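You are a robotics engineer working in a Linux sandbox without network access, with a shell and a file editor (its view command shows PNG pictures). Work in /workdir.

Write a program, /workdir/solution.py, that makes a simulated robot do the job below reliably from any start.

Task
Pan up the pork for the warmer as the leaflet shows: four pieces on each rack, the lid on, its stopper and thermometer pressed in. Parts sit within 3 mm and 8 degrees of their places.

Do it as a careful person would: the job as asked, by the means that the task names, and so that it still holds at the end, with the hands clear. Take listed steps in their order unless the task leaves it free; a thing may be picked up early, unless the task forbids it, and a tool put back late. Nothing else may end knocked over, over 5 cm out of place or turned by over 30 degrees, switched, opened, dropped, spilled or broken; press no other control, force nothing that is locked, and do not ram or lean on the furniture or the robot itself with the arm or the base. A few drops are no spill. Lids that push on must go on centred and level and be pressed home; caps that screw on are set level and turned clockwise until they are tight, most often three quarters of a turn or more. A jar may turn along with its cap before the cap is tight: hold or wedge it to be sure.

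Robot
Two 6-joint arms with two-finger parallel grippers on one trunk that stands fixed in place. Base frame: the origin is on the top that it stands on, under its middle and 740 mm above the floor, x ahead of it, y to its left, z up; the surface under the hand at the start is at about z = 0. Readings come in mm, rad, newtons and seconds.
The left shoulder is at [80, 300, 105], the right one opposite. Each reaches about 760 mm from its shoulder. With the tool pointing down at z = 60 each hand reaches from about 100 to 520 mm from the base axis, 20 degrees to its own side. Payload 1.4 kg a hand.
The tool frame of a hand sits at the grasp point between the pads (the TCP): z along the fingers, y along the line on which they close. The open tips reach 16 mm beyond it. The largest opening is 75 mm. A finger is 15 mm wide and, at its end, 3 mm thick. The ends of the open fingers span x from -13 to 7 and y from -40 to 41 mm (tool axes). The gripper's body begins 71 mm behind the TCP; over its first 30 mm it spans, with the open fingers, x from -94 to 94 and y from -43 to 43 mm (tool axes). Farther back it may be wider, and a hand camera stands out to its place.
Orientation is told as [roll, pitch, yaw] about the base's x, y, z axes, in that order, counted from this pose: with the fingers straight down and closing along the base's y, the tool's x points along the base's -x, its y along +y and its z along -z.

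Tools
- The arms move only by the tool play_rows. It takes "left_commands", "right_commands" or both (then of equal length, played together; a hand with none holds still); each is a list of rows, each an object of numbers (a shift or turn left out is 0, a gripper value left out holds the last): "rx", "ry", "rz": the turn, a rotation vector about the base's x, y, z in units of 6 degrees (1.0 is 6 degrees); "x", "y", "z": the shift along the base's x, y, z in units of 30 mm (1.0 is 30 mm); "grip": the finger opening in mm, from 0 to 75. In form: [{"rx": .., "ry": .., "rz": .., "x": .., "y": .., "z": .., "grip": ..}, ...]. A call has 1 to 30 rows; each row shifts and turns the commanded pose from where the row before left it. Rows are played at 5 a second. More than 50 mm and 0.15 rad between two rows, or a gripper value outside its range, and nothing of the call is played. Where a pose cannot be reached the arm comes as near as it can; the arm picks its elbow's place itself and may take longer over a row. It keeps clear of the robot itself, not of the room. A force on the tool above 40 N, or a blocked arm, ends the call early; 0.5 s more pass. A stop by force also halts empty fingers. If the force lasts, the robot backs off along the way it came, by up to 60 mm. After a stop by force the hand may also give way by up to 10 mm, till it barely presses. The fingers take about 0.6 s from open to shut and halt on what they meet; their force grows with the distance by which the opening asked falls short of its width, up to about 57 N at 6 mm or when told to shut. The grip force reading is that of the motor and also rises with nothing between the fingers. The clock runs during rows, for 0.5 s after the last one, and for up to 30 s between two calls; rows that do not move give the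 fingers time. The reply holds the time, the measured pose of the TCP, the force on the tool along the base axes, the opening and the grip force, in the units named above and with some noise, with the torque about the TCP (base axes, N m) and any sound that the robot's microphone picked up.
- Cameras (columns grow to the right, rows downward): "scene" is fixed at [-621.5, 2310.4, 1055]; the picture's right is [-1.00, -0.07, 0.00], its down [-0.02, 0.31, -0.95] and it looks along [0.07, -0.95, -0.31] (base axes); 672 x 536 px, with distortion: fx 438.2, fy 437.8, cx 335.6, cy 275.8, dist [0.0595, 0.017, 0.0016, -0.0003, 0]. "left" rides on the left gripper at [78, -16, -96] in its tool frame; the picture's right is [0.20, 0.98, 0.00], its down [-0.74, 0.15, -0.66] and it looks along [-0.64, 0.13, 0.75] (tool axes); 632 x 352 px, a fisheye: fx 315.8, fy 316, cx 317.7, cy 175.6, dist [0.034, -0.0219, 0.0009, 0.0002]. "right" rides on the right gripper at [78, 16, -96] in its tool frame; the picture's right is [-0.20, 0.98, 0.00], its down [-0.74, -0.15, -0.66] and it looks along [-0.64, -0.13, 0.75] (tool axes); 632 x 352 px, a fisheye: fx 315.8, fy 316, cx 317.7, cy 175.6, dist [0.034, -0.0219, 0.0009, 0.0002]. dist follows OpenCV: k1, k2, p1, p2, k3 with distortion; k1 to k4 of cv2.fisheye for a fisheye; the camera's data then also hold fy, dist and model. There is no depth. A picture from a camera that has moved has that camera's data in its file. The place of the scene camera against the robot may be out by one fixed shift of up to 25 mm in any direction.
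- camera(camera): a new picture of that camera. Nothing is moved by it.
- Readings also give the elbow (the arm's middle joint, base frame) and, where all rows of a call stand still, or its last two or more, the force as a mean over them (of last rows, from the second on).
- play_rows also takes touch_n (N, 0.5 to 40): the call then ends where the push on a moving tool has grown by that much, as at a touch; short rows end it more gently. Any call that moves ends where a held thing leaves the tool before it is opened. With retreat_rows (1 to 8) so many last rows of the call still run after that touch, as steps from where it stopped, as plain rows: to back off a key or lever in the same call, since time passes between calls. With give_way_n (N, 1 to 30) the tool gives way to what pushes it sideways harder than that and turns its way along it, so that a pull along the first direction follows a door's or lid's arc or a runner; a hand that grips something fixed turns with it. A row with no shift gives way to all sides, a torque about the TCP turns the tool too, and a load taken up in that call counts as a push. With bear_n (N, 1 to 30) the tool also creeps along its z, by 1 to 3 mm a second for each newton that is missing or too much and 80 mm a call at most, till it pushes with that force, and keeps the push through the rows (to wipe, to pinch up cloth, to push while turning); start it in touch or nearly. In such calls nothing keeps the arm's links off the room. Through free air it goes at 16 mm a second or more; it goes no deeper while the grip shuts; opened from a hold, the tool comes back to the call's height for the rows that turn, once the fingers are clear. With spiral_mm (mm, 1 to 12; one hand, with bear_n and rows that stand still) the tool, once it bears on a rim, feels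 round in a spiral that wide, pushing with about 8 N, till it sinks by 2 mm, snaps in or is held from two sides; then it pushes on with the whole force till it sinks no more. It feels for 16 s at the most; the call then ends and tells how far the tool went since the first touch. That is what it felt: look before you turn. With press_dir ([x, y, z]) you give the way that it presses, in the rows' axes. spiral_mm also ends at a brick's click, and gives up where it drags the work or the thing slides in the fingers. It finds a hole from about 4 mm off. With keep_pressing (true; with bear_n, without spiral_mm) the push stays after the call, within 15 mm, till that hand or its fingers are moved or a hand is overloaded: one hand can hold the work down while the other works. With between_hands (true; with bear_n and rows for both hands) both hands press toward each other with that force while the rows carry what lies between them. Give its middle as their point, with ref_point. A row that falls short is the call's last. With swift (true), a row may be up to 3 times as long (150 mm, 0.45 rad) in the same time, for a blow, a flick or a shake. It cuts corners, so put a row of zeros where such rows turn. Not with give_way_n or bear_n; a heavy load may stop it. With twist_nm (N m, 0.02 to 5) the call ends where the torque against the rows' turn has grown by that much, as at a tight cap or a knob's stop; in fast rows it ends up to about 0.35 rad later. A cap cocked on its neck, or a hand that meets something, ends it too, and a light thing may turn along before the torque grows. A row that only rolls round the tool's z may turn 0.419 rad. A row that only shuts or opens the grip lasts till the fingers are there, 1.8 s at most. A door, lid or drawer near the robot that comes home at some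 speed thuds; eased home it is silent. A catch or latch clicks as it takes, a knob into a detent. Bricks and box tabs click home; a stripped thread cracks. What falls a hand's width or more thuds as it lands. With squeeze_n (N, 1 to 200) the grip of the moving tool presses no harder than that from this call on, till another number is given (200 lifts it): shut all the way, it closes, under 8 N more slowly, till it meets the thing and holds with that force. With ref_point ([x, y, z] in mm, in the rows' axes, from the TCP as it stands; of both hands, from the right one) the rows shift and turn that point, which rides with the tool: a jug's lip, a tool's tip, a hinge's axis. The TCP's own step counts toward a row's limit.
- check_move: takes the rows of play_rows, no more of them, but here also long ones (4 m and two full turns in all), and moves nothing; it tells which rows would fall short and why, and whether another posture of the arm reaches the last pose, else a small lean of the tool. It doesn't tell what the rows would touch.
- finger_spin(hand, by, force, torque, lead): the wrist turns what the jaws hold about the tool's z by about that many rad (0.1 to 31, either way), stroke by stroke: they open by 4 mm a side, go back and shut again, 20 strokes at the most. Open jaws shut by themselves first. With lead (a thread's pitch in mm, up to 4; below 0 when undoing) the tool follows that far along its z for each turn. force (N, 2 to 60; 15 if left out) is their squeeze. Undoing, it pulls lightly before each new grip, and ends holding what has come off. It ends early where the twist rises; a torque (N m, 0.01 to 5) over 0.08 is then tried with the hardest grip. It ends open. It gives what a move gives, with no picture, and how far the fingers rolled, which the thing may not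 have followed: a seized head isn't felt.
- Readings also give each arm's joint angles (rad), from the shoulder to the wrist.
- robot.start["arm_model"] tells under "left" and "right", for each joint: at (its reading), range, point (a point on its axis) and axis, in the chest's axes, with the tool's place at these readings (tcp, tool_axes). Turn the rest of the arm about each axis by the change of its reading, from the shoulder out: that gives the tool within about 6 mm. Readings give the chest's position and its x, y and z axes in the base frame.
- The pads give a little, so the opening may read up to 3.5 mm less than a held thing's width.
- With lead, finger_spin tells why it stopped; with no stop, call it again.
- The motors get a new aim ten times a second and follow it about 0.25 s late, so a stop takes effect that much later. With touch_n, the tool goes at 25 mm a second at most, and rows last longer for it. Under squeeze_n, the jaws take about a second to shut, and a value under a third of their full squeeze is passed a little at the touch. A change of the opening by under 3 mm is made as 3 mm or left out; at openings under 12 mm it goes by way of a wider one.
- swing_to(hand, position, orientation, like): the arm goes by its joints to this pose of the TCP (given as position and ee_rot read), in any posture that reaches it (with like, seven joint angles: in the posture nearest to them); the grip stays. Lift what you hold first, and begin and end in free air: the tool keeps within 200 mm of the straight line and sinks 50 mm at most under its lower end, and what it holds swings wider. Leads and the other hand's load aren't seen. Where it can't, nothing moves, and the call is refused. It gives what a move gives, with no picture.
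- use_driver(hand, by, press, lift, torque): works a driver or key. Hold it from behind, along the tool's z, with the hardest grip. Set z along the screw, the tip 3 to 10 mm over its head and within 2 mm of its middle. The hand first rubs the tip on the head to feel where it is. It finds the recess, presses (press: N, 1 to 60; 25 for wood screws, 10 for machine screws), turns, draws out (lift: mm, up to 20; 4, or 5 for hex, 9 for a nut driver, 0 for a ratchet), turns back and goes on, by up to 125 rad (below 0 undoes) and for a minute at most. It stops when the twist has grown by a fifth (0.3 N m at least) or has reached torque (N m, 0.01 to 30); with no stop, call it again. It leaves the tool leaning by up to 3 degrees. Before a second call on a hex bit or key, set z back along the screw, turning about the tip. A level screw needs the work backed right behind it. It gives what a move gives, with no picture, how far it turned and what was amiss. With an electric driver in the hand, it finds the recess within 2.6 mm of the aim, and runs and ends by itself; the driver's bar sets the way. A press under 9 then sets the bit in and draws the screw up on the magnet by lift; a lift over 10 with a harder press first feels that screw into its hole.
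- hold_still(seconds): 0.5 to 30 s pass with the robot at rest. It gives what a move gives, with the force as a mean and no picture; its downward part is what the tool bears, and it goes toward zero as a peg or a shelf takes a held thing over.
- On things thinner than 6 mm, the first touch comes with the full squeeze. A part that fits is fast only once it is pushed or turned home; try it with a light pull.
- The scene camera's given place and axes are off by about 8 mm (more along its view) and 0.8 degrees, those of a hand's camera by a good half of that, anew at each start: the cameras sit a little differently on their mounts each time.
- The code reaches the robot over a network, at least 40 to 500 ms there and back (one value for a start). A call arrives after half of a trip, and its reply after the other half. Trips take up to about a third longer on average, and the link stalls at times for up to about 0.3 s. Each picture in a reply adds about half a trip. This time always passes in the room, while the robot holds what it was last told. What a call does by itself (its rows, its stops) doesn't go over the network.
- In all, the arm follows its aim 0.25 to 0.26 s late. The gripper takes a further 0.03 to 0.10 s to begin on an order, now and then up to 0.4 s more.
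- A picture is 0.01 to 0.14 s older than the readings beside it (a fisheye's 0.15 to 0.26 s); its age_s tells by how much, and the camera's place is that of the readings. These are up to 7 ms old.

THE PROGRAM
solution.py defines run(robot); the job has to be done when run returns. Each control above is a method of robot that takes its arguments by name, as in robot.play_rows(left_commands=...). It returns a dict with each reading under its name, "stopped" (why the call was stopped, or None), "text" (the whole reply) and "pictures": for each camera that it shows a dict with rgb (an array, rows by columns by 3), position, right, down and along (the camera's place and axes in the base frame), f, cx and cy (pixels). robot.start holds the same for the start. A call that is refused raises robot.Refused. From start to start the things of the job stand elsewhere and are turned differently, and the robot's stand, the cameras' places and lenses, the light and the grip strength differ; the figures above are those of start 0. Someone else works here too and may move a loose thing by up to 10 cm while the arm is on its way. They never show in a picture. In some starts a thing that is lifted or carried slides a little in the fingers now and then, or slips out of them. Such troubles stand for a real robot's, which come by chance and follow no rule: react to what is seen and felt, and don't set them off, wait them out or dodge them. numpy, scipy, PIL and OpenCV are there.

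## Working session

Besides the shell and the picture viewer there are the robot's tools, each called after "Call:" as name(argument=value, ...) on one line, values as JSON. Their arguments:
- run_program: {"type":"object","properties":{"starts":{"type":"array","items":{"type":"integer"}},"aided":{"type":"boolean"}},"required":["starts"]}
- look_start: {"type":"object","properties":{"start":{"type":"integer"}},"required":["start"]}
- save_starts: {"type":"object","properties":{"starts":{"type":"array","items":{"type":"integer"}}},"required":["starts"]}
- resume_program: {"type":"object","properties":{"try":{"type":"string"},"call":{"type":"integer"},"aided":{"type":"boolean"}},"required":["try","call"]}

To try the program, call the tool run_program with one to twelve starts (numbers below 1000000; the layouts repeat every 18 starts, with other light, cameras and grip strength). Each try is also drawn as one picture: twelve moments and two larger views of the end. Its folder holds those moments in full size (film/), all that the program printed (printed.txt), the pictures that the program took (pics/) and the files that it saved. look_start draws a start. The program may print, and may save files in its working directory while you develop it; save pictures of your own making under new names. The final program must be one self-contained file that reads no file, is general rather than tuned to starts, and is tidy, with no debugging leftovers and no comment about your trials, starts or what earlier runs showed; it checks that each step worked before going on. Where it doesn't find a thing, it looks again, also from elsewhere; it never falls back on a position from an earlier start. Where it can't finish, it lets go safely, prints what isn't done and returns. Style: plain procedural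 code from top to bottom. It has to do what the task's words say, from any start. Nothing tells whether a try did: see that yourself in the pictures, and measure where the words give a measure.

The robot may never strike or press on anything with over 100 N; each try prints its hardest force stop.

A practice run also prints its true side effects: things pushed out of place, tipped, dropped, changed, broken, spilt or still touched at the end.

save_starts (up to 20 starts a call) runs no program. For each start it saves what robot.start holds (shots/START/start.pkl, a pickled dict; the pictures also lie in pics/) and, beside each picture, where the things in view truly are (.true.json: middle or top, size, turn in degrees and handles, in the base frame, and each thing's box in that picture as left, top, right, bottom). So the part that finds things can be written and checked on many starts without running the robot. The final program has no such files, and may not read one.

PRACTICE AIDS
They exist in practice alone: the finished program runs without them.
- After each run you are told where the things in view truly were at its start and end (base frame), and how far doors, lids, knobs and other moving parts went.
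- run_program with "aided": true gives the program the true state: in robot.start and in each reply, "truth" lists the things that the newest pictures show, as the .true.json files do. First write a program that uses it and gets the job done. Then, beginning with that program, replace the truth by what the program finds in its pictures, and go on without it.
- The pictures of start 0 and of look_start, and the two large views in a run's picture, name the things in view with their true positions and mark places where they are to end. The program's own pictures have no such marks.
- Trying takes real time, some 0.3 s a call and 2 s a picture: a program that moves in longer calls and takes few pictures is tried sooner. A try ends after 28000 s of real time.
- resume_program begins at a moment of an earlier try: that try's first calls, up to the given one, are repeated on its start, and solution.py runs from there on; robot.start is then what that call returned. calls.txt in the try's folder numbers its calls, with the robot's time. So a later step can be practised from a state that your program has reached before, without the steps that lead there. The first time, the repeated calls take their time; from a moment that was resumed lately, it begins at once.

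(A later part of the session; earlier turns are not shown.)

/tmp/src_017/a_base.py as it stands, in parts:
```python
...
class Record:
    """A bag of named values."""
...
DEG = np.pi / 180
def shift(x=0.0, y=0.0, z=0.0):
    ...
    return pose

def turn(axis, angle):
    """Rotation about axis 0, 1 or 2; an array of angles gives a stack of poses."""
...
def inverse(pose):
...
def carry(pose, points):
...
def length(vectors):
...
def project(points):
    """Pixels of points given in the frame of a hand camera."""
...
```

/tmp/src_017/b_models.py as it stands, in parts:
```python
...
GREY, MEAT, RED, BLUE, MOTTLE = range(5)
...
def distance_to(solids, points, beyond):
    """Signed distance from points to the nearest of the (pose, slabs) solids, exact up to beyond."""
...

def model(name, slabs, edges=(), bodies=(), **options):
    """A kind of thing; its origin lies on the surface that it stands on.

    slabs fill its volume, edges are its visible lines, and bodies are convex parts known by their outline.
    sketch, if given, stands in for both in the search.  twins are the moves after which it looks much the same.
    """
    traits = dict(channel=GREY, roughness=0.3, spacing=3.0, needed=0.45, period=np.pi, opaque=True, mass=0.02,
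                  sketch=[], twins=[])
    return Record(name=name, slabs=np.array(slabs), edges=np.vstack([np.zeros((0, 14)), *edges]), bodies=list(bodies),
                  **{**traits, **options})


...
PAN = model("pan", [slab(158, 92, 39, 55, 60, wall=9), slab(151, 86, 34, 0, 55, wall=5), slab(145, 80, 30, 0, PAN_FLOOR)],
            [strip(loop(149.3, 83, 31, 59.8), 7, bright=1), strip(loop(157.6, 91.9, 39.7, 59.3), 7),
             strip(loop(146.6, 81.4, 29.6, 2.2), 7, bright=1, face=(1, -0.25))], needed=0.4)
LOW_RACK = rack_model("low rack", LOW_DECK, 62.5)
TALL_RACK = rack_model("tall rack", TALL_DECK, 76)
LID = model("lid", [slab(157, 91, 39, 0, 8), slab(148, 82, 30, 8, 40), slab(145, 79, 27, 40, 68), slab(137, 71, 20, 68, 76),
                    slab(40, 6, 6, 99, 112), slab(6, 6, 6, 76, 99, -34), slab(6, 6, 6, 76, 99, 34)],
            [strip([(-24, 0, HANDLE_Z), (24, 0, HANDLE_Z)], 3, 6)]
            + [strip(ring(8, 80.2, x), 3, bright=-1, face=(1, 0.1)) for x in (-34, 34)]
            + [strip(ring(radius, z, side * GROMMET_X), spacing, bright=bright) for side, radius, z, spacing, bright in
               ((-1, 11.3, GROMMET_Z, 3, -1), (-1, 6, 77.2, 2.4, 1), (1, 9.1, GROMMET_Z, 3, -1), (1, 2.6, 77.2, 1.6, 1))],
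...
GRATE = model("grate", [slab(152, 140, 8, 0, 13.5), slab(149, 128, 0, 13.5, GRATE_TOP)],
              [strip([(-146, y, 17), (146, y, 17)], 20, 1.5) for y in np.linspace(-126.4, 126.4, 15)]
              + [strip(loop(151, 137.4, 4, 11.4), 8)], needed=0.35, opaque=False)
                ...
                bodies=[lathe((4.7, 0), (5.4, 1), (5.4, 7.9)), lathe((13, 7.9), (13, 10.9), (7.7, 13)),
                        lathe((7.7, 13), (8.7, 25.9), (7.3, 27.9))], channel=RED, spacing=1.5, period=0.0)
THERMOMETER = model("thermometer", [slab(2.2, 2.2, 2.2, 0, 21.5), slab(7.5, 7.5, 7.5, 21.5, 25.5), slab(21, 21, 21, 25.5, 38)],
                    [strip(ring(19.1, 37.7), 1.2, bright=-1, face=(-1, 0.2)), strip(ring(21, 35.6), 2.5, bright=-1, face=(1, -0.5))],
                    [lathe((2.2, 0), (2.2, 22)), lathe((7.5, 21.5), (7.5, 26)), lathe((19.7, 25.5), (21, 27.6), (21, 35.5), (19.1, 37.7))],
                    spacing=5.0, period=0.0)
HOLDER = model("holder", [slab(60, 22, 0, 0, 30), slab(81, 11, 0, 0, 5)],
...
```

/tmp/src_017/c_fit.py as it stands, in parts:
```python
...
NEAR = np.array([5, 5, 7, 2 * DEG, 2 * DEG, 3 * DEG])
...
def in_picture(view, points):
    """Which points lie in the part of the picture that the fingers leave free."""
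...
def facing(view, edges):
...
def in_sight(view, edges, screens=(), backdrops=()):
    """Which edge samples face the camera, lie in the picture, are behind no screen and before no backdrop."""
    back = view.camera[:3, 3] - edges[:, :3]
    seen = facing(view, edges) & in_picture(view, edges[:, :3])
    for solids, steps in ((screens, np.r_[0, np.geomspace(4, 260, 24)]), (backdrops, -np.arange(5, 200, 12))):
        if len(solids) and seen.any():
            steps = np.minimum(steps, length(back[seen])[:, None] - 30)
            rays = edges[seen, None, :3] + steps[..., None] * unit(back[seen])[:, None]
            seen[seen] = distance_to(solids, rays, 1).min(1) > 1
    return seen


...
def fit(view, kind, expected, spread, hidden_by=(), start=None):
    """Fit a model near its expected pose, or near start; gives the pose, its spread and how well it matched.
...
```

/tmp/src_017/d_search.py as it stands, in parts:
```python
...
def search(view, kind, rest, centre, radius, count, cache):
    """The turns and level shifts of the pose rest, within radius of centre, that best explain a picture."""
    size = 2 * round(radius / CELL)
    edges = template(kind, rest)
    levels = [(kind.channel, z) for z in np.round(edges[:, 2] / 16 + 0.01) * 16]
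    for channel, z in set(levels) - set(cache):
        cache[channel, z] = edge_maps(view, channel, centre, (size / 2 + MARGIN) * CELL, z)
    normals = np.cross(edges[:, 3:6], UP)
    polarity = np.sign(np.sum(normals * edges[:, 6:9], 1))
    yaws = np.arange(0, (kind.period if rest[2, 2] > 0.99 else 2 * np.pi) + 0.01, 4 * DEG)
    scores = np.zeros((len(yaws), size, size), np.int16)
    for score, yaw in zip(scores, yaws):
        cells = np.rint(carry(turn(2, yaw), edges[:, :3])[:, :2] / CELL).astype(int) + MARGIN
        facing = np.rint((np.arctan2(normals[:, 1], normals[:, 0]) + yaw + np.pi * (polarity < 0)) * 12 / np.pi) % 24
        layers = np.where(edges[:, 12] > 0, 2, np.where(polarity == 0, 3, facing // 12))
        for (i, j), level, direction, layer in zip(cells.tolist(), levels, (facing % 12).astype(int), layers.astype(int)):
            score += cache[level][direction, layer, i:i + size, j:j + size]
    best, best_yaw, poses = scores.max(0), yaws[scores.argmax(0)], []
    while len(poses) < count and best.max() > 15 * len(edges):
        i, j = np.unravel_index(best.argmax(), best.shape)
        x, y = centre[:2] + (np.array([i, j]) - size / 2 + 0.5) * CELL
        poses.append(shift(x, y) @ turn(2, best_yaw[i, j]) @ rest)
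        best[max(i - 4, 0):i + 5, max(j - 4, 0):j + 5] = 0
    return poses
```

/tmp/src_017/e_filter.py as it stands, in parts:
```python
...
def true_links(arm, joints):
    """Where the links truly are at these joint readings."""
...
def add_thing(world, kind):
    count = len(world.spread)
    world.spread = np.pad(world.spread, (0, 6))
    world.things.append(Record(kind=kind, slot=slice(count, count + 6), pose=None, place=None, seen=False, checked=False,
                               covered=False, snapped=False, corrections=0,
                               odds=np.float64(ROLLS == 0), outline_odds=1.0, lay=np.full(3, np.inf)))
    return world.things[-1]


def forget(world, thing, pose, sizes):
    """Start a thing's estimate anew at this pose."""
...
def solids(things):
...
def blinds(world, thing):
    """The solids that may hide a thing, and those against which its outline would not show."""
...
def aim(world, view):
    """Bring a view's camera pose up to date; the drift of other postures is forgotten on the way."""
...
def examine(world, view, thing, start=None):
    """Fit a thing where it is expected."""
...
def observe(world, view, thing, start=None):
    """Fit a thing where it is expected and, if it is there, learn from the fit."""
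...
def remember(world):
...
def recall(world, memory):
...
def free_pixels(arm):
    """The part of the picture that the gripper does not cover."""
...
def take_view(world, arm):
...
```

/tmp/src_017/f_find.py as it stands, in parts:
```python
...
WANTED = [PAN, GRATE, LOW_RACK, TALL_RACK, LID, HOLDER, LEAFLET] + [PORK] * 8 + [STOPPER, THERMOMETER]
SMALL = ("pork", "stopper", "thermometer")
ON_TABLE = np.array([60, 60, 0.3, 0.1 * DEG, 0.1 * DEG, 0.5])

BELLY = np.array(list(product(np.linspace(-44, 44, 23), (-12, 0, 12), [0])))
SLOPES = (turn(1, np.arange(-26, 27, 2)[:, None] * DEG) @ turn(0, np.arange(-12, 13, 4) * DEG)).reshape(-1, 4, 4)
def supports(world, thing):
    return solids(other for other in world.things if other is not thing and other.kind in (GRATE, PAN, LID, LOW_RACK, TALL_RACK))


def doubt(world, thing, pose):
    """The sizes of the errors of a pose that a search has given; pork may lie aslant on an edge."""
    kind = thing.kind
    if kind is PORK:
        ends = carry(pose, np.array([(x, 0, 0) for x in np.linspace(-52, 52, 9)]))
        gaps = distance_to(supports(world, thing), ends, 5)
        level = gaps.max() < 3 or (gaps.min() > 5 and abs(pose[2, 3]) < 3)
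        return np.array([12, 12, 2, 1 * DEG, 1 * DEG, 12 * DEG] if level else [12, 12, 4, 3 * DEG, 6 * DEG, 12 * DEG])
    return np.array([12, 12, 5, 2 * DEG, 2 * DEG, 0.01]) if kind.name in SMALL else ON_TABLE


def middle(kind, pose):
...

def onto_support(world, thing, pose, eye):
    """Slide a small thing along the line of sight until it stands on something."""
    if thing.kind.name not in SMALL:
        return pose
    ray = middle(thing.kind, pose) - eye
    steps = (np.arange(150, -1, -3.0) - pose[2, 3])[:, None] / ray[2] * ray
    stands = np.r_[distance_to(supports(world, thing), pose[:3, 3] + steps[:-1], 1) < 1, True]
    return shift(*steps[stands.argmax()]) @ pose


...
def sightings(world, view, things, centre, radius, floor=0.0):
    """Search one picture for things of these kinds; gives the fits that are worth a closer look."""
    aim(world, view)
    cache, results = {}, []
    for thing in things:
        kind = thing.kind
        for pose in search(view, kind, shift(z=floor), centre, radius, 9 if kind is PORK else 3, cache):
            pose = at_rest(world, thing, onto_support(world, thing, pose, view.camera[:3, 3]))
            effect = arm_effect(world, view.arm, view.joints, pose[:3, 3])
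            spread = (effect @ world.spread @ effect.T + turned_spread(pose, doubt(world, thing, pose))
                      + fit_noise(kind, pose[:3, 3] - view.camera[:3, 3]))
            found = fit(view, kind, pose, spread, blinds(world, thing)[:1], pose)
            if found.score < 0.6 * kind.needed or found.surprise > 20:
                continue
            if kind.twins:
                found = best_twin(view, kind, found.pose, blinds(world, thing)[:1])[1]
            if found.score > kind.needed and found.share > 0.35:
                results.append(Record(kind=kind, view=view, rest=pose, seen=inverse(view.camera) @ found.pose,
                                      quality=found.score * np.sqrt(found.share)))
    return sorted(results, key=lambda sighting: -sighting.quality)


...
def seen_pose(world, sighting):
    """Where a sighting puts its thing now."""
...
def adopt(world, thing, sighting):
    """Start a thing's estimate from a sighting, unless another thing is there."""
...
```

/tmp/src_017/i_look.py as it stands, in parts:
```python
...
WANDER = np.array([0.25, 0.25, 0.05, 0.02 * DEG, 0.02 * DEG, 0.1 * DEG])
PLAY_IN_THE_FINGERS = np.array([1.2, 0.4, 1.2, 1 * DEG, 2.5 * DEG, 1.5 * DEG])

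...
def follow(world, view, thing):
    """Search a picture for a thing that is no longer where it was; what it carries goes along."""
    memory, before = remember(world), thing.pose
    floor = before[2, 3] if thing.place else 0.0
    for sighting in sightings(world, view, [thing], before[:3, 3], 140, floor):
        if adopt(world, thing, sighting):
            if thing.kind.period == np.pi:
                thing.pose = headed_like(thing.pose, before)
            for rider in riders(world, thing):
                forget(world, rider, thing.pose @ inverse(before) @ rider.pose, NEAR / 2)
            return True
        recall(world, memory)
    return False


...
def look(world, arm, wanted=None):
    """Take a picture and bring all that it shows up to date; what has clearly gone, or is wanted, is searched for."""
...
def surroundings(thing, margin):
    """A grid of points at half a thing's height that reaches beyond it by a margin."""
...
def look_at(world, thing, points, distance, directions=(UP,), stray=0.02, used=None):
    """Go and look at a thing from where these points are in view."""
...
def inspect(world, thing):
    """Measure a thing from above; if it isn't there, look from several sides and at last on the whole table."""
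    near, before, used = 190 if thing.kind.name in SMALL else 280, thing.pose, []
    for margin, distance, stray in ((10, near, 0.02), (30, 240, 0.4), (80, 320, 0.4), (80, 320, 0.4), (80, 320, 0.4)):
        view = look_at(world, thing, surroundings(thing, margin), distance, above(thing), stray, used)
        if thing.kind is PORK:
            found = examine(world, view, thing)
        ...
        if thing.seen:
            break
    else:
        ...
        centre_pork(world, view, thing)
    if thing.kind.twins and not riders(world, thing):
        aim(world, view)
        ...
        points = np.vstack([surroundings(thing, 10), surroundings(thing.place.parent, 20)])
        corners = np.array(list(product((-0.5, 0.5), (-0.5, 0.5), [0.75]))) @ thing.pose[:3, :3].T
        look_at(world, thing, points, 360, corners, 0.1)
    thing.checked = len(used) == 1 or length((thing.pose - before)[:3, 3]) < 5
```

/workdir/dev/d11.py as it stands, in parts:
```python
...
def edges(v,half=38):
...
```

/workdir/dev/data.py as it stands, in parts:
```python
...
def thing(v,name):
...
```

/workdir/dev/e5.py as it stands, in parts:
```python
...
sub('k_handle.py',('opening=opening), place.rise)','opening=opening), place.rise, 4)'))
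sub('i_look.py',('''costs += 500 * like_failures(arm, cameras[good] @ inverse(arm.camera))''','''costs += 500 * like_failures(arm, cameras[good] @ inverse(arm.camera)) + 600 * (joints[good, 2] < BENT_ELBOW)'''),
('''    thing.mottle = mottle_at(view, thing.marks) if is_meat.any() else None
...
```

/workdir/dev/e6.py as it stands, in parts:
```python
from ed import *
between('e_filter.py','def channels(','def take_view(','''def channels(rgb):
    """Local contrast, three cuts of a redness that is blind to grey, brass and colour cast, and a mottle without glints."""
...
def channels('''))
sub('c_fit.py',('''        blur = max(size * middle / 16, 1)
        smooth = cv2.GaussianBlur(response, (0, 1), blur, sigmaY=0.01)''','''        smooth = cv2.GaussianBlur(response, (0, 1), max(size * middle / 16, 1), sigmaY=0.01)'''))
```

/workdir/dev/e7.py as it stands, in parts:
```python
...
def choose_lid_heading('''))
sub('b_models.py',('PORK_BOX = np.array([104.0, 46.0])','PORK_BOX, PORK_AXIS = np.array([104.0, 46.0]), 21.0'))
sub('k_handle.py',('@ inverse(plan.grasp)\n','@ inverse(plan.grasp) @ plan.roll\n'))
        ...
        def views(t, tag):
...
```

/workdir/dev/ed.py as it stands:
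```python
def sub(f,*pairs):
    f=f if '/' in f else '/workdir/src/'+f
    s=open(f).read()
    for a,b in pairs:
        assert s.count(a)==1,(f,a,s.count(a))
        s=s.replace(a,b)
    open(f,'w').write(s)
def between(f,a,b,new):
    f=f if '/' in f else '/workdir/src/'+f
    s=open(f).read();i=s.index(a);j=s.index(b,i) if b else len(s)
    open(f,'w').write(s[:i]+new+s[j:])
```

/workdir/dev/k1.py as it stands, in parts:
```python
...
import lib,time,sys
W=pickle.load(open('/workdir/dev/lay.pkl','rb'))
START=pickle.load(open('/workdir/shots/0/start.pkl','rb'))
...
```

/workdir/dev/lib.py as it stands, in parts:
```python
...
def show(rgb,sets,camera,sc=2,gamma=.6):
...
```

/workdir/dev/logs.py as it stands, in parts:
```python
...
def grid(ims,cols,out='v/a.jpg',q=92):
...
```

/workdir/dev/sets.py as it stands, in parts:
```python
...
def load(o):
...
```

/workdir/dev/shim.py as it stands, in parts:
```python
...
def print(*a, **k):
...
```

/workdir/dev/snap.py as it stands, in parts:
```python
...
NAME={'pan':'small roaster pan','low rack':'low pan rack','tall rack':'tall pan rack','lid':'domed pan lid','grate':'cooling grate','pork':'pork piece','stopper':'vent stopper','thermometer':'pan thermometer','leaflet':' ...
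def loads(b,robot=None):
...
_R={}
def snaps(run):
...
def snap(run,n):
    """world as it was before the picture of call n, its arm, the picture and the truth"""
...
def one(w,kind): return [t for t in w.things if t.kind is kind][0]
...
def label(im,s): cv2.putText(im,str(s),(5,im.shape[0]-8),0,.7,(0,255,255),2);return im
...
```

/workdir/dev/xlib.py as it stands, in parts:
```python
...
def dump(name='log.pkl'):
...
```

```bash
cd /workdir; cat > /tmp/e.py <<'E'
import sys; sys.path.insert(0,'/workdir/dev')
from ed import *
sub('b_models.py',
('''def model(name, slabs, edges=(), bodies=(), **options):''','''def tipped(bodies, degrees):
    """The pose in which these bodies touch the ground when they are tipped so far."""
    pose = turn(0, degrees * DEG)
    return shift(z=-carry(pose, np.vstack(bodies))[:, 2].min()) @ pose


def model(name, slabs, edges=(), bodies=(), toppled=(), **options):'''),
('''twins are the moves after which it looks much the same.
''','''twins are the moves after which it looks much the same.
    toppled are the angles at which it comes to rest when it falls over.
'''),
("sketch=[], twins=[])","sketch=[], twins=[], rests=[shift()] + [tipped(bodies, degrees) for degrees in toppled])"),
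("channel=RED, spacing=1.5, period=0.0)","toppled=(47, 106), channel=RED, spacing=1.5, period=0.0)"),
("                    spacing=5.0, period=0.0)","                    toppled=(56,), spacing=5.0, period=0.0)"))
sub('c_fit.py',("seen = facing(view, edges) & in_picture(view, edges[:, :3])","seen = facing(view, edges) & in_picture(view, edges[:, :3]) & (length(back) > 45)"))
sub('d_search.py',("np.arange(0, (kind.period if rest[2, 2] > 0.99 else 2 * np.pi) + 0.01, 4 * DEG)","np.arange(0, kind.period + 0.01, 4 * DEG) if rest[2, 2] > 0.99 else np.arange(0, 360, 12) * DEG"))
sub('e_filter.py',("covered=False, snapped=False,","handled=False, covered=False, snapped=False,"))
sub('f_find.py',
("ON_TABLE = np.array([60, 60, 0.3, 0.1 * DEG, 0.1 * DEG, 0.5])\n\n","ON_TABLE = np.array([60, 60, 0.3, 0.1 * DEG, 0.1 * DEG, 0.5])\nASLANT = np.array([60, 60, 8, 4 * DEG, 4 * DEG, 0.5])\n"),
("    return solids(other for other in world.things if other is not thing and other.kind in (GRATE, PAN, LID, LOW_RACK, TALL_RACK))",
 "    skipped = [thing] + [arm.held for arm in world.arms.values()]\n    return solids(other for other in world.things if other not in skipped and other.kind in (GRATE, PAN, LID, LOW_RACK, TALL_RACK))"),
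("""    return np.array([12, 12, 5, 2 * DEG, 2 * DEG, 0.01]) if kind.name in SMALL else ON_TABLE
""","""    if kind.name in SMALL:
        return np.array([12, 12, 5, 2 * DEG, 2 * DEG, 0.01] if pose[2, 2] > 0.99 else [12, 12, 5, 4 * DEG, 4 * DEG, 15 * DEG])
    return ASLANT if thing.handled else ON_TABLE
"""),
("""def onto_support(world, thing, pose, eye):""","""def foot(kind, pose):
    \"\"\"The point under a thing's origin that is level with its lowest part.\"\"\"
    return np.r_[pose[:2, 3], carry(pose, np.vstack(kind.bodies))[:, 2].min() if len(kind.rests) > 1 else pose[2, 3]]


def onto_support(world, thing, pose, eye):"""),
("""    ray = middle(thing.kind, pose) - eye
    steps = (np.arange(150, -1, -3.0) - pose[2, 3])[:, None] / ray[2] * ray
    stands = np.r_[distance_to(supports(world, thing), pose[:3, 3] + steps[:-1], 1) < 1, True]
""","""    ray, point = middle(thing.kind, pose) - eye, foot(thing.kind, pose)
    steps = (np.arange(150, -1, -3.0) - point[2])[:, None] / ray[2] * ray
    stands = np.r_[distance_to(supports(world, thing), point + steps[:-1], 1) < 1, True]
"""),
("""    for thing in things:
        kind = thing.kind
        for pose in search(view, kind, shift(z=floor), centre,""","""    for thing, rest in [(thing, rest) for thing in things for rest in thing.kind.rests]:
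        kind = thing.kind
        for pose in search(view, kind, shift(z=floor) @ rest, centre,"""),
("quality=found.score * np.sqrt(found.share)))","quality=found.score * np.sqrt(found.share) * (1 if rest is kind.rests[0] else 0.85)))"),
)
open('/workdir/src/f_find.py','a').write('''def choose_rest(world, views, thing):
    """A small part may have fallen over: of the ways in which it may lie, take the one that matches the views best."""
    memory, point, outcomes = remember(world), foot(thing.kind, thing.pose), []
    for sighting in [None] + [sighting for view in views for sighting in sightings(world, view, [thing], point, 24, point[2])]:
        if not sighting or adopt(world, thing, sighting):
            for view in views:
                observe(world, view, thing)
            outcomes.append((sum(examine(world, view, thing).score for view in views) - 0.05 * bool(sighting), remember(world)))
        recall(world, memory)
    recall(world, max(outcomes, key=lambda outcome: outcome[0])[1])


''')
sub('i_look.py',
("""    floor = before[2, 3] if thing.place else 0.0
    for sighting in sightings(world, view, [thing], before[:3, 3], 140, floor):
""","""    height = foot(thing.kind, before)[2]
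    floors = [height] if thing.place else [height, 0.0] if height > 30 else [0.0]
    candidates = [sighting for floor in floors for sighting in sightings(world, view, [thing], before[:3, 3], 140, floor)]
    for sighting in sorted(candidates, key=lambda sighting: -sighting.quality):
"""),
("""    if thing.kind.twins and not riders""","""    if len(thing.kind.rests) > 1 and not thing.snapped:
        choose_rest(world, [view, look_at(world, thing, surroundings(thing, 10), near, ASKANCE, 0.1)], thing)
    if thing.kind.twins and not riders"""),
("""        corners = np.array(list(product((-0.5, 0.5), (-0.5, 0.5), [0.75]))) @ thing.pose[:3, :3].T
        look_at(world, thing, points, 360, corners, 0.1)""","""        look_at(world, thing, points, 360, ASKANCE @ thing.pose[:3, :3].T, 0.1)"""),
("PLAY_IN_THE_FINGERS =","ASKANCE = np.array(list(product((-0.5, 0.5), (-0.5, 0.5), [0.75])))\nPLAY_IN_THE_FINGERS ="))
E
python3 /tmp/e.py; tail -c 300 src/f_find.py | cat -A | tail -5; grep -n "def choose_rest" -B4 src/f_find.py | head
cat > dev/r1.py <<'E'
# lying rests: choose_rest on pairs of logged views
from snap import *
import sys,lib
np.set_printoptions(legacy='1.25',precision=1,suppress=True,linewidth=200)
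run,name,lo,hi=sys.argv[1],sys.argv[2],int(sys.argv[3]),int(sys.argv[4]);kind=_K={k.name:k for k in WANTED}[name]
ims=[];prev=None
for n in [n for n in snaps(run) if lo<=n<=hi]:
    w,arm,rgb,T=snap(run,n);t=one(w,kind)
    for o in w.things: o.handled=False
    us=[u for u in T if u['name']==NAME[name]]
    if not us or arm.held: continue
    u=us[0];c=carry(inverse(w.gauge),np.array([u['centre']]))[0];t.place=None
    v=take_view(w,arm);d=length(v.camera[:3,3]-c)
    if d>380: continue
    forget(w,t,shift(c[0]+10,c[1]-10,0),NEAR)
    S=sightings(w,v,[t],c,60,0)
    print(n,'true',u['tilt'],u['centre'],'d %.0f obl %.0f'%(d,np.arccos((v.camera[2,3]-c[2])/d)/DEG),[(round(np.arccos(min(1,seen_pose(w,s)[2,2]))/DEG),round(s.quality,2),round(length(middle(kind,seen_pose(w,s))-c))) for s in S[:5]],end=' ')
    if follow(w,v,t):
        if prev is not None and length(prev[1]-c)<3:
            prev[0].arm=w.arms[prev[0].arm.hand];choose_rest(w,[prev[0],v],t)
        print('=> %.0f'%(np.arccos(min(1,t.pose[2,2]))/DEG),middle(kind,t.pose)-c);f=examine(w,v,t)
        if hasattr(f,'edges'):
            p=project(carry(inverse(v.camera),c[None]))[0];im=show(rgb,[(f.edges,f.found)],v.camera,3);im=cv2.copyMakeBorder(im,150,150,150,150,0);x,y=(p*3).astype(int)+150;ims.append(label(im[y-150:y+150,x-150:x+150].copy(),n))
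    else: print('none')
    prev=(v,c)
grid([i for i in ims if i.size][:20],5)
E
OMP_NUM_THREADS=1 python3 dev/r1.py 016_start44 thermometer 759 900
```

```text
            outcomes.append((sum(examine(world, view, thing).score for view in views) - 0.05 * bool(sighting), remember(world)))$
        recall(world, memory)$
    recall(world, max(outcomes, key=lambda outcome: outcome[0])[1])$
$
$
148-                break
149-            recall(world, memory)
150-
151-
152:def choose_rest(world, views, thing):
759 true 56 [166.0, 6.0, 12.0] d 195 obl 60 [] none
761 true 56 [166.0, 6.0, 12.0] d 220 obl 1 [(55, 0.56, 3)] => 54 [ 0.9 -0.7 -1.9]
763 true 56 [166.0, 6.0, 12.0] d 265 obl 23 [(60, 0.46, 4)] => 60 [ 2.3 -3.5 -6.4]
765 true 56 [166.0, 6.0, 12.0] d 364 obl 45 [(55, 0.51, 2), (63, 0.47, 22)] => 58 [ 1.5 -0.9  0.1]
767 true 56 [166.0, 6.0, 12.0] d 363 obl 33 [(61, 0.59, 21)] => 59 [ 4.1  1.4 -2.3]
769 true 56 [166.0, 6.0, 12.0] d 331 obl 16 [(56, 0.71, 3)] => 58 [ 2.  -0.2  0.7]
804 true 56 [166.0, 6.0, 12.0] d 363 obl 46 [] none
825 true 56 [166.0, 6.0, 12.0] d 357 obl 44 [] => 62 [ 113.  -121.8   20.3]Traceback (most recent call last):
  File "/workdir/dev/r1.py", line 23, in <module>
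    p=project(carry(inverse(v.camera),c[None]))[0];im=show(rgb,[(f.edges,f.found)],v.camera,3);im=cv2.copyMakeBorder(im,150,150,150,150,0);x,y=(p*3).astype(int)+150;ims.append(label(im[y-150:y+150,x-150:x+150].copy(),n))
                                                                                                                                                                                ~~~~~^^^^^^^^^^^^^^^^^^^^^^^^^^^^^^^^^^^^^^
  File "/workdir/dev/snap.py", line 22, in label
    def label(im,s): cv2.putText(im,str(s),(5,im.shape[0]-8),0,.7,(0,255,255),2);return im
                     ~~~~~~~~~~~^^^^^^^^^^^^^^^^^^^^^^^^^^^^^^^^^^^^^^^^^^^^^^^^
cv2.error: OpenCV(4.12.0) :-1: error: (-5:Bad argument) in function 'putText'
> Overload resolution failed:
>  - Layout of the output array img is incompatible with cv::Mat
>  - Expected Ptr<cv::UMat> for argument 'img'
```

```bash
cd /workdir; sed -i 's/x,y=(p\*3).astype(int)+150;/x,y=np.clip((p*3).astype(int),0,(1896,1056))+150;/' dev/r1.py; OMP_NUM_THREADS=1 python3 dev/r1.py 016_start48 thermometer 877 970
```

```text
877 true 56 [148.0, -56.0, 12.0] d 196 obl 64 [] => 56 [ 1.2  0.5 -0.5]
879 true 56 [148.0, -56.0, 12.0] d 201 obl 2 [(60, 0.44, 10), (68, 0.43, 33)] => 55 [ 1.   0.3 -1.6]
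881 true 56 [148.0, -56.0, 12.0] d 239 obl 27 [(56, 0.74, 3)] => 56 [ 0.2  0.4 -1.2]
883 true 56 [148.0, -56.0, 12.0] d 295 obl 25 [] none
885 true 56 [148.0, -56.0, 12.0] d 351 obl 33 [] none
887 true 56 [148.0, -56.0, 12.0] d 330 obl 24 [(60, 0.5, 8)] => 55 [ 1.9  0.3 -0.4]
901 true 56 [148.0, -56.0, 12.0] d 323 obl 35 [] none
952 true 56 [148.0, -56.0, 12.0] d 179 obl 64 [] none
954 true 56 [148.0, -56.0, 12.0] d 247 obl 18 [] none
957 true 56 [148.0, -56.0, 12.0] d 257 obl 57 [] none
960 true 56 [148.0, -56.0, 12.0] d 198 obl 66 [(45, 0.38, 30)] none
```

View /workdir/v/a.jpg

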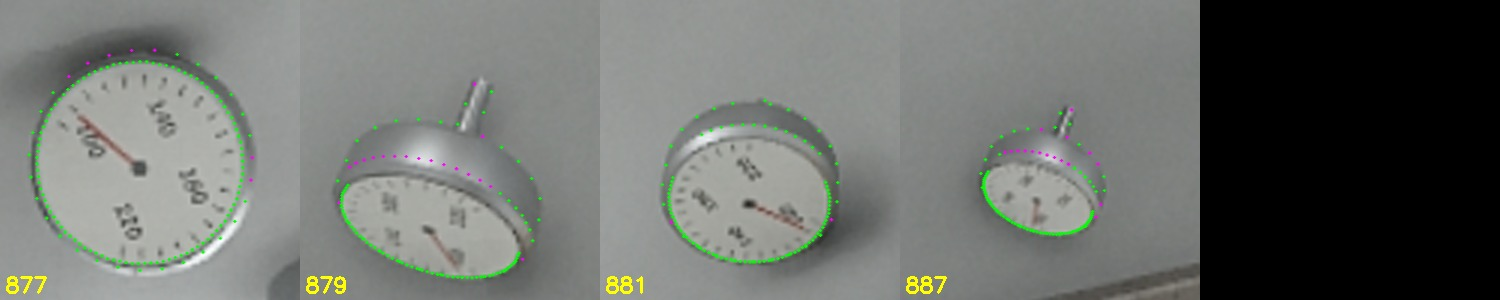

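```bash
cd /workdir; cat > dev/r2.py <<'E'
from snap import *
import sys,lib
np.set_printoptions(legacy='1.25',precision=1,suppress=True,linewidth=200)
def case(run,name,good,calls):
    kind={k.name:k for k in WANTED}[name];w,arm,rgb,T=snap(run,good);t=one(w,kind);u=[u for u in T if u['name']==NAME[name]][0];c=carry(inverse(w.gauge),np.array([u['centre']]))[0];t.place=None
    for o in w.things: o.handled=False
    v=take_view(w,arm);forget(w,t,shift(c[0]+10,c[1]-10,0),NEAR);assert follow(w,v,t);P=t.pose;ims=[]
    for n in calls:
        w,arm,rgb,T=snap(run,n);t=one(w,kind);v=take_view(w,arm);forget(w,t,P,NEAR/2);f=examine(w,v,t);out=f'{n} at truth {f.score:.2f} {f.share:.2f} |'
        for rest in kind.rests[1:]:
            for p in search(v,kind,rest,c,60,6,{}):
                out+=f' {length(middle(kind,p)-middle(kind,f.pose)):.0f}mm/{np.arccos(min(1,p[:3,2]@f.pose[:3,2]))/DEG:.0f}°'
        print(out)
        if hasattr(f,'edges'):
            p=project(carry(inverse(v.camera),c[None]))[0];im=show(rgb,[(f.edges,f.found)],v.camera,3);im=cv2.copyMakeBorder(im,150,150,150,150,0);x,y=np.clip((p*3).astype(int),0,(1896,1056))+150;ims.append(label(im[y-150:y+150,x-150:x+150].copy(),n))
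    return ims
if __name__=='__main__':
    grid(case('016_start48','thermometer',881,[877,879,881,883,885,887,901,952,954,957])+case('016_start44','thermometer',761,[759,761,763,765,767,769,804,825]),5)
E
OMP_NUM_THREADS=1 python3 dev/r2.py
```

```text
877 at truth 0.75 1.00 | 24mm/47° 26mm/93° 36mm/83° 77mm/51° 25mm/60° 51mm/83°
879 at truth 0.58 1.00 | 14mm/12° 27mm/116° 20mm/49° 22mm/95° 28mm/70° 77mm/51°
881 at truth 0.88 1.00 | 6mm/11° 20mm/92° 15mm/48° 25mm/111° 68mm/59° 83mm/50°
883 at truth 0.79 0.42 | 70mm/40° 24mm/108° 87mm/30° 89mm/30° 70mm/40° 3mm/9°
885 at truth 0.58 1.00 | 14mm/32° 28mm/107° 19mm/105° 22mm/75° 69mm/38° 77mm/38°
887 at truth 0.70 1.00 | 27mm/102° 9mm/11° 21mm/98° 21mm/74° 91mm/21° 28mm/49°
901 at truth 0.00 0.00 |
952 at truth 0.77 1.00 | 18mm/77° 56mm/100° 19mm/29° 12mm/29° 19mm/105° 53mm/67°
954 at truth 0.00 0.00 | 85mm/40° 58mm/30° 68mm/40° 40mm/50°
957 at truth 0.34 0.66 | 38mm/107° 34mm/27° 70mm/66° 17mm/88° 15mm/4° 66mm/113°
759 at truth 0.46 1.00 | 21mm/48° 17mm/48° 34mm/106° 30mm/106° 65mm/66° 33mm/74°
761 at truth 0.67 1.00 | 4mm/2° 23mm/107° 19mm/90° 17mm/49° 37mm/21° 54mm/30°
763 at truth 0.57 1.00 | 13mm/4° 21mm/115° 23mm/86° 18mm/88° 18mm/42° 79mm/22°
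765 at truth 0.63 1.00 | 20mm/75° 3mm/1° 19mm/49° 33mm/107° 12mm/104° 72mm/20°
767 at truth 0.69 1.00 | 21mm/10° 26mm/113° 15mm/52° 37mm/77° 23mm/107° 25mm/96°
769 at truth 0.83 1.00 | 6mm/1° 25mm/99° 21mm/97° 21mm/59° 17mm/57° 40mm/111°
804 at truth 0.19 0.91 | 19mm/22° 40mm/114° 77mm/70° 51mm/61° 42mm/22° 34mm/70°
825 at truth 0.00 0.00 | 67mm/30° 81mm/40° 66mm/49°
```

View /workdir/v/a.jpg

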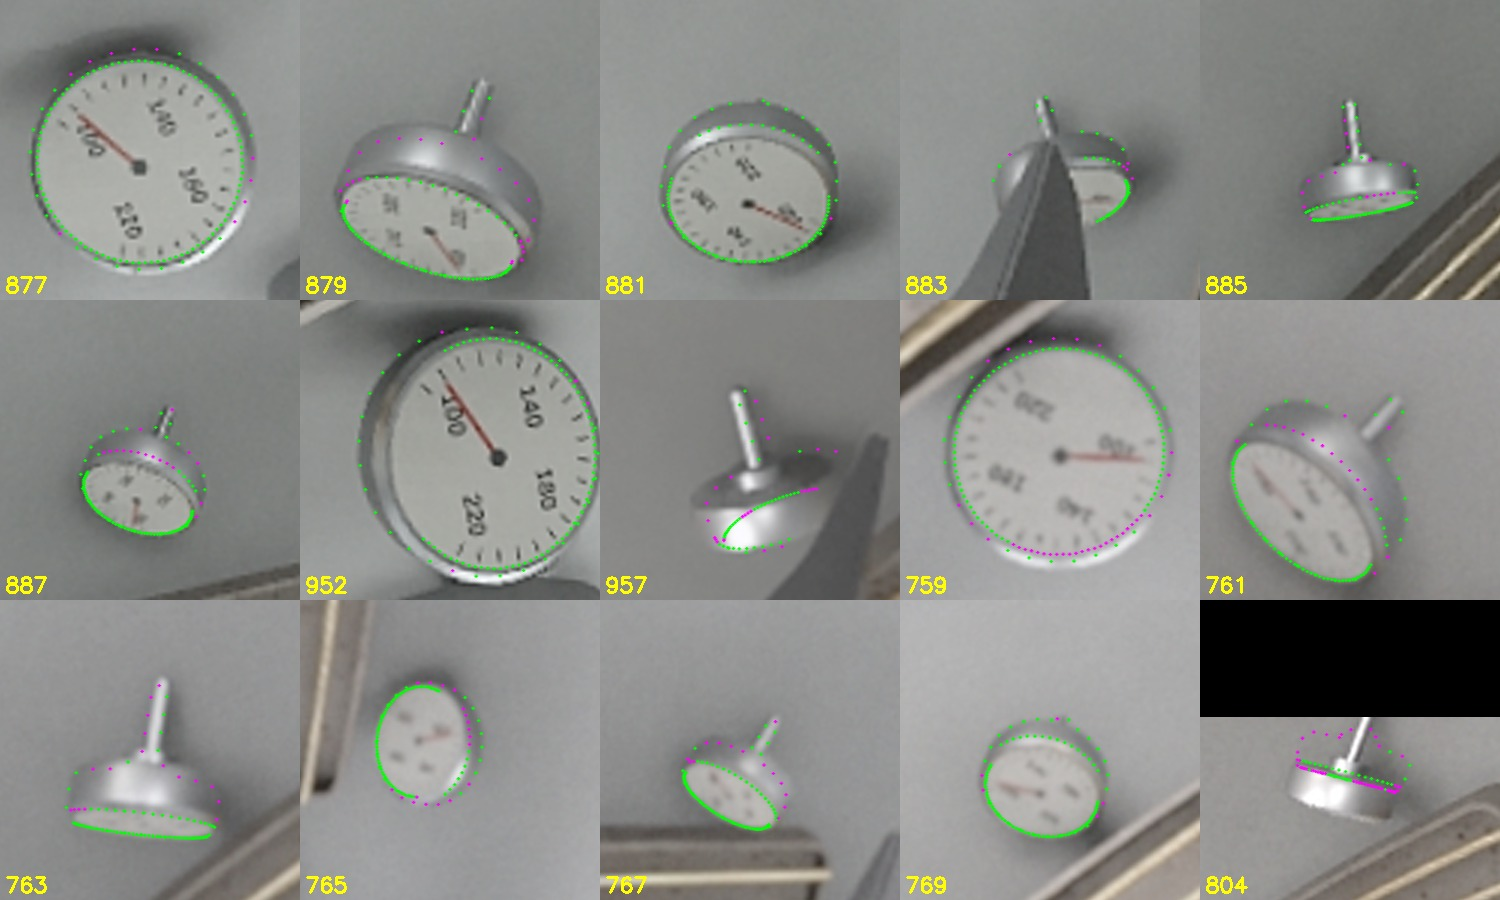

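```bash
cd /workdir; cat > /tmp/e.py <<'E'
import sys; sys.path.insert(0,'/workdir/dev')
from ed import *
sub('f_find.py',("found = fit(view, kind, pose, spread, blinds(world, thing)[:1], pose)","found = fit(view, kind, pose, spread, blinds(world, thing)[:1], pose if upright else None)"),
("        kind = thing.kind\n        for pose in search","        kind, upright = thing.kind, rest is thing.kind.rests[0]\n        for pose in search"),
("(1 if rest is kind.rests[0] else 0.85)","(1 if upright else 0.85)"))
between('f_find.py',"def choose_rest(",None,'''def choose_rest(world, views, thing):
    """A small part may have fallen over: of the ways in which it may lie, take the one that matches the views best."""
    kind, memory, outcomes = thing.kind, remember(world), []
    centre, eye = middle(kind, thing.pose), views[0].camera[:3, 3]
    for rest in [None, shift()] + [turn(2, yaw) @ rest for rest in kind.rests[1:] for yaw in np.arange(0, 360, 20) * DEG]:
        if rest is not None:
            pose = onto_support(world, thing, shift(*centre - middle(kind, rest)) @ rest, eye)
            forget(world, thing, pose, doubt(world, thing, pose) * [0.6, 0.6, 0.5, 1, 1, 1])
        for view in views:
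            observe(world, view, thing)
        outcomes.append((sum(examine(world, view, thing).score for view in views) + 0.1 * (rest is None), remember(world)))
        recall(world, memory)
    recall(world, max(outcomes, key=lambda outcome: outcome[0])[1])


''')
E
python3 /tmp/e.py; (OMP_NUM_THREADS=1 python3 dev/r1.py 016_start48 thermometer 877 970;  OMP_NUM_THREADS=1 python3 dev/r1.py 016_start44 thermometer 759 900) > /tmp/a.txt & (OMP_NUM_THREADS=1 python3 dev/r1.py 017_start48 stopper 142 300 | head -20; OMP_NUM_THREADS=1 python3 dev/r1.py 015_start27 stopper 137 460 | head -30) > /tmp/b.txt; wait; cat /tmp/a.txt /tmp/b.txt
```

```text
877 true 56 [148.0, -56.0, 12.0] d 196 obl 64 [] => 56 [ 1.2  0.4 -0.5]
879 true 56 [148.0, -56.0, 12.0] d 201 obl 2 [(73, 0.48, 34), (60, 0.48, 12)] => 72 [ 25.1 -20.7  -9.9]
881 true 56 [148.0, -56.0, 12.0] d 239 obl 27 [(56, 0.75, 3)] => 56 [ 0.2  0.4 -1. ]
883 true 56 [148.0, -56.0, 12.0] d 295 obl 25 [] none
885 true 56 [148.0, -56.0, 12.0] d 351 obl 33 [] none
887 true 56 [148.0, -56.0, 12.0] d 330 obl 24 [(60, 0.5, 9)] => 60 [ 4.3  1.3 -4.7]
901 true 56 [148.0, -56.0, 12.0] d 323 obl 35 [] none
952 true 56 [148.0, -56.0, 12.0] d 179 obl 64 [] none
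954 true 56 [148.0, -56.0, 12.0] d 247 obl 18 [] none
957 true 56 [148.0, -56.0, 12.0] d 257 obl 57 [] none
960 true 56 [148.0, -56.0, 12.0] d 198 obl 66 [] none
759 true 56 [166.0, 6.0, 12.0] d 195 obl 60 [] none
761 true 56 [166.0, 6.0, 12.0] d 220 obl 1 [(55, 0.57, 3)] => 54 [ 0.9 -0.7 -1.9]
763 true 56 [166.0, 6.0, 12.0] d 265 obl 23 [(61, 0.42, 2)] => 60 [ 1.9 -2.9 -4.8]
765 true 56 [166.0, 6.0, 12.0] d 364 obl 45 [(54, 0.52, 2), (63, 0.46, 22)] => 58 [ 1.5 -0.9  0.2]
767 true 56 [166.0, 6.0, 12.0] d 363 obl 33 [(61, 0.59, 19)] => 59 [ 4.1  1.3 -2.1]
769 true 56 [166.0, 6.0, 12.0] d 331 obl 16 [(55, 0.7, 3)] => 58 [ 2.  -0.3  0.9]
804 true 56 [166.0, 6.0, 12.0] d 363 obl 46 [] none
825 true 56 [166.0, 6.0, 12.0] d 357 obl 44 [] => 62 [ 112.5 -122.7   21.4]
846 true 56 [166.0, 6.0, 12.0] d 372 obl 47 [(70, 0.45, 72), (71, 0.34, 70)] none
867 true 56 [166.0, 6.0, 12.0] d 364 obl 45 [] => 63 [ 92.9 -18.4  23. ]
142 true 47 [134.0, 22.0, 13.0] d 245 obl 14 [(46, 0.73, 2), (118, 0.57, 3), (1, 0.53, 21)] => 46 [ 0.1 -0.9 -0.6]
144 true 47 [134.0, 22.0, 13.0] d 302 obl 35 [(50, 0.55, 3)] => 49 [-0.   0.1 -0.1]
146 true 47 [134.0, 22.0, 13.0] d 320 obl 26 [(48, 0.63, 3), (89, 0.5, 6), (4, 0.37, 4)] => 49 [ 2.  -0.4  0.5]
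148 true 47 [134.0, 22.0, 13.0] d 230 obl 1 [(46, 0.73, 1), (123, 0.54, 2)] => 46 [ 0.4 -1.2 -3.5]
150 true 47 [134.0, 22.0, 13.0] d 272 obl 40 [(102, 0.62, 3)] => 47 [ 0.1 -0.6  1.1]
152 true 47 [134.0, 22.0, 13.0] d 320 obl 29 [(1, 0.4, 3), (90, 0.38, 6)] => 48 [-0.3 -1.1  1.3]
155 true 47 [134.0, 22.0, 13.0] d 205 obl 45 [(103, 0.32, 17)] => 48 [-1.5 -0.9 -0.8]
158 true 47 [134.0, 22.0, 13.0] d 204 obl 2 [(46, 0.76, 1), (125, 0.44, 2)] => 46 [-0.1 -1.  -0.1]
160 true 47 [134.0, 22.0, 13.0] d 276 obl 32 [(47, 0.8, 2), (113, 0.65, 2)] => 45 [-0.4 -0.9  1.5]
162 true 47 [134.0, 22.0, 13.0] d 335 obl 33 [(51, 0.6, 6), (86, 0.46, 8)] => 49 [ 0.2 -1.9 -0.9]
164 true 47 [134.0, 22.0, 13.0] d 361 obl 35 [(49, 0.71, 2), (111, 0.64, 4), (8, 0.61, 8)] => 49 [ 0.4 -0.7  0.5]
166 true 47 [134.0, 22.0, 13.0] d 203 obl 42 [(48, 0.48, 1)] none
169 true 47 [134.0, 22.0, 13.0] d 205 obl 1 [(45, 0.75, 1), (123, 0.41, 1)] => 45 [-0.  -0.8  0.6]
171 true 47 [134.0, 22.0, 13.0] d 296 obl 31 [(47, 0.77, 4), (105, 0.64, 4)] => 46 [-0.3 -0.1  1. ]
173 true 47 [134.0, 22.0, 13.0] d 366 obl 26 [(47, 0.8, 3), (115, 0.73, 3)] => 47 [-0.5 -0.6  1.2]
177 true 47 [134.0, 22.0, 13.0] d 207 obl 42 [] none
180 true 47 [134.0, 22.0, 13.0] d 177 obl 1 [(46, 0.73, 1)] => 46 [ 0.2 -1.   0.3]
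182 true 47 [134.0, 22.0, 13.0] d 275 obl 33 [(49, 0.56, 5), (108, 0.47, 6)] => 47 [-0.3 -0.4  1.1]
184 true 47 [134.0, 22.0, 13.0] d 348 obl 29 [(88, 0.39, 5), (2, 0.38, 3)] => 49 [-0.5 -0.6  0.7]
187 true 47 [134.0, 22.0, 13.0] d 207 obl 41 [] none
137 true 105 [446.0, 152.0, 12.0] d 272 obl 69 [(109, 0.39, 3)] none
139 true 105 [446.0, 152.0, 12.0] d 270 obl 23 [(105, 0.72, 3), (6, 0.52, 7)] => 104 [ 1.3 -0.9  1.2]
141 true 105 [446.0, 152.0, 12.0] d 243 obl 19 [(105, 0.69, 2), (43, 0.47, 0)] => 105 [ 0.  -0.3  1.6]
143 true 105 [446.0, 152.0, 12.0] d 325 obl 45 [(106, 0.77, 5), (13, 0.63, 8), (46, 0.53, 5)] => 105 [2.1 0.1 0.5]
145 true 105 [446.0, 152.0, 12.0] d 332 obl 64 [(105, 0.59, 9), (106, 0.52, 3)] => 105 [-0.5 -0.  -0.5]
147 true 105 [446.0, 152.0, 12.0] d 312 obl 54 [] none
149 true 105 [446.0, 152.0, 12.0] d 320 obl 57 [] none
151 true 105 [446.0, 152.0, 12.0] d 362 obl 68 [] none
160 true 105 [446.0, 152.0, 12.0] d 357 obl 77 [] none
179 true 105 [446.0, 152.0, 12.0] d 322 obl 42 [(105, 0.74, 5), (48, 0.44, 12), (34, 0.39, 14)] => 105 [ 2.3  2.1 -2.8]
181 true 105 [446.0, 152.0, 12.0] d 314 obl 42 [(105, 0.74, 5), (34, 0.5, 10)] => 105 [ 1.7  2.2 -2.6]
184 true 105 [446.0, 152.0, 12.0] d 265 obl 43 [] none
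189 true 105 [446.0, 152.0, 12.0] d 214 obl 53 [] none
208 true 105 [446.0, 152.0, 12.0] d 365 obl 63 [(50, 0.62, 1)] none
210 true 105 [446.0, 152.0, 12.0] d 309 obl 39 [] none
213 true 105 [446.0, 152.0, 12.0] d 246 obl 51 [(104, 0.79, 1), (46, 0.41, 11)] => 105 [0.  0.7 0. ]
220 true 105 [446.0, 152.0, 12.0] d 216 obl 63 [(99, 0.54, 11)] none
241 true 105 [446.0, 152.0, 12.0] d 285 obl 64 [] none
243 true 105 [446.0, 152.0, 12.0] d 309 obl 37 [] none
245 true 105 [446.0, 152.0, 12.0] d 344 obl 68 [(106, 0.57, 9)] none
247 true 105 [446.0, 152.0, 12.0] d 348 obl 54 [(104, 0.74, 3)] => 49 [-1.5 -6.8  5. ]
249 true 105 [446.0, 152.0, 12.0] d 261 obl 32 [] none
252 true 105 [446.0, 152.0, 12.0] d 173 obl 32 [] none
291 true 105 [446.0, 152.0, 12.0] d 377 obl 67 [] none
293 true 105 [446.0, 152.0, 12.0] d 351 obl 49 [] none
296 true 105 [446.0, 152.0, 12.0] d 154 obl 31 [] none
298 true 105 [446.0, 152.0, 12.0] d 246 obl 36 [] none
305 true 105 [446.0, 152.0, 12.0] d 336 obl 66 [(106, 0.6, 7), (105, 0.57, 7)] none
312 true 105 [446.0, 152.0, 12.0] d 296 obl 75 [] none
327 true 105 [446.0, 152.0, 12.0] d 260 obl 59 [] => 104 [ 4.3  0.1 -1.1]
```

```bash
cd /workdir; cat > dev/r3.py <<'E'
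# thermometer views: collect
from snap import *
import glob,os,sys
items=[]
for run in sorted(os.path.basename(r) for r in glob.glob('/workdir/runs/01[67]_start*')):
    k=0
    for n,(h,d,f) in snaps(run).items():
        us=[u for u in d.get('truth',[]) if u['name']=='pan thermometer']
        if not us: continue
        w=loads(d['world']);t=one(w,THERMOMETER);arm=w.arms[h];u=us[0]
        if t.pose is None: continue
        cam=true_links(arm,arm.joints)[6]@arm.camera;c=carry(inverse(w.gauge),np.array([u['centre']]))[0]
        if length(cam[:3,3]-c)>300: continue
        if u['tilt']<8 and length(middle(THERMOMETER,t.pose)-c)>5: continue
        if u['tilt']>=8 and abs(u['tilt']-56)>3: continue
        if not in_picture(Record(camera=cam,free=free_pixels(arm)),c[None])[0]: continue
        items.append((run,n,u['tilt'],arm.held is t,round(length(cam[:3,3]-c)),round(np.arccos((cam[2,3]-c[2])/length(cam[:3,3]-c))/DEG)))
    _R.clear() if '_R' in globals() else None
    import snap as S;S._R.clear()
pickle.dump(items,open('/tmp/thermo.pkl','wb'));print(len(items),sum(i[3] for i in items));print([i for i in items if i[2]>8])
E
OMP_NUM_THREADS=1 python3 dev/r3.py
cat > dev/r4.py <<'E'
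from snap import *
items=pickle.load(open('/tmp/thermo.pkl','rb'));ims=[]
rs=np.random.default_rng(int(__import__('sys').argv[1]));items=[i for i in items if i[2]<8];items=[items[i] for i in sorted(rs.choice(len(items),20,False))]
for run,n,tilt,held,d,obl in items:
    w,arm,rgb,T=snap(run,n);t=one(w,THERMOMETER);v=look(w,arm);aim(w,v);f=fit(v,THERMOMETER,t.pose,np.diag([1,1,1,.02,.02,.002])**2,blinds(w,t))
    c=middle(THERMOMETER,t.pose)+[0,0,10];p=project(carry(inverse(v.camera),c[None]))[0];sc=d/60
    im=show(rgb,[(f.edges,f.found)] if hasattr(f,'edges') else [],v.camera,sc);im=cv2.copyMakeBorder(im,150,150,150,150,0);x,y=(p*sc).astype(int)+150;ims.append(label(im[y-150:y+150,x-150:x+150].copy(),f'{run[-2:]} {n} {f.score:.2f}'))
grid(ims,5)
E
OMP_NUM_THREADS=1 python3 dev/r4.py 0
```

```text
179 61
[('016_start44', 759, 56, False, 196, 60), ('016_start44', 761, 56, False, 220, 1), ('016_start44', 763, 56, False, 265, 23), ('016_start48', 877, 56, False, 196, 64), ('016_start48', 879, 56, False, 201, 2), ('016_start48', 881, 56, False, 240, 27)]
```

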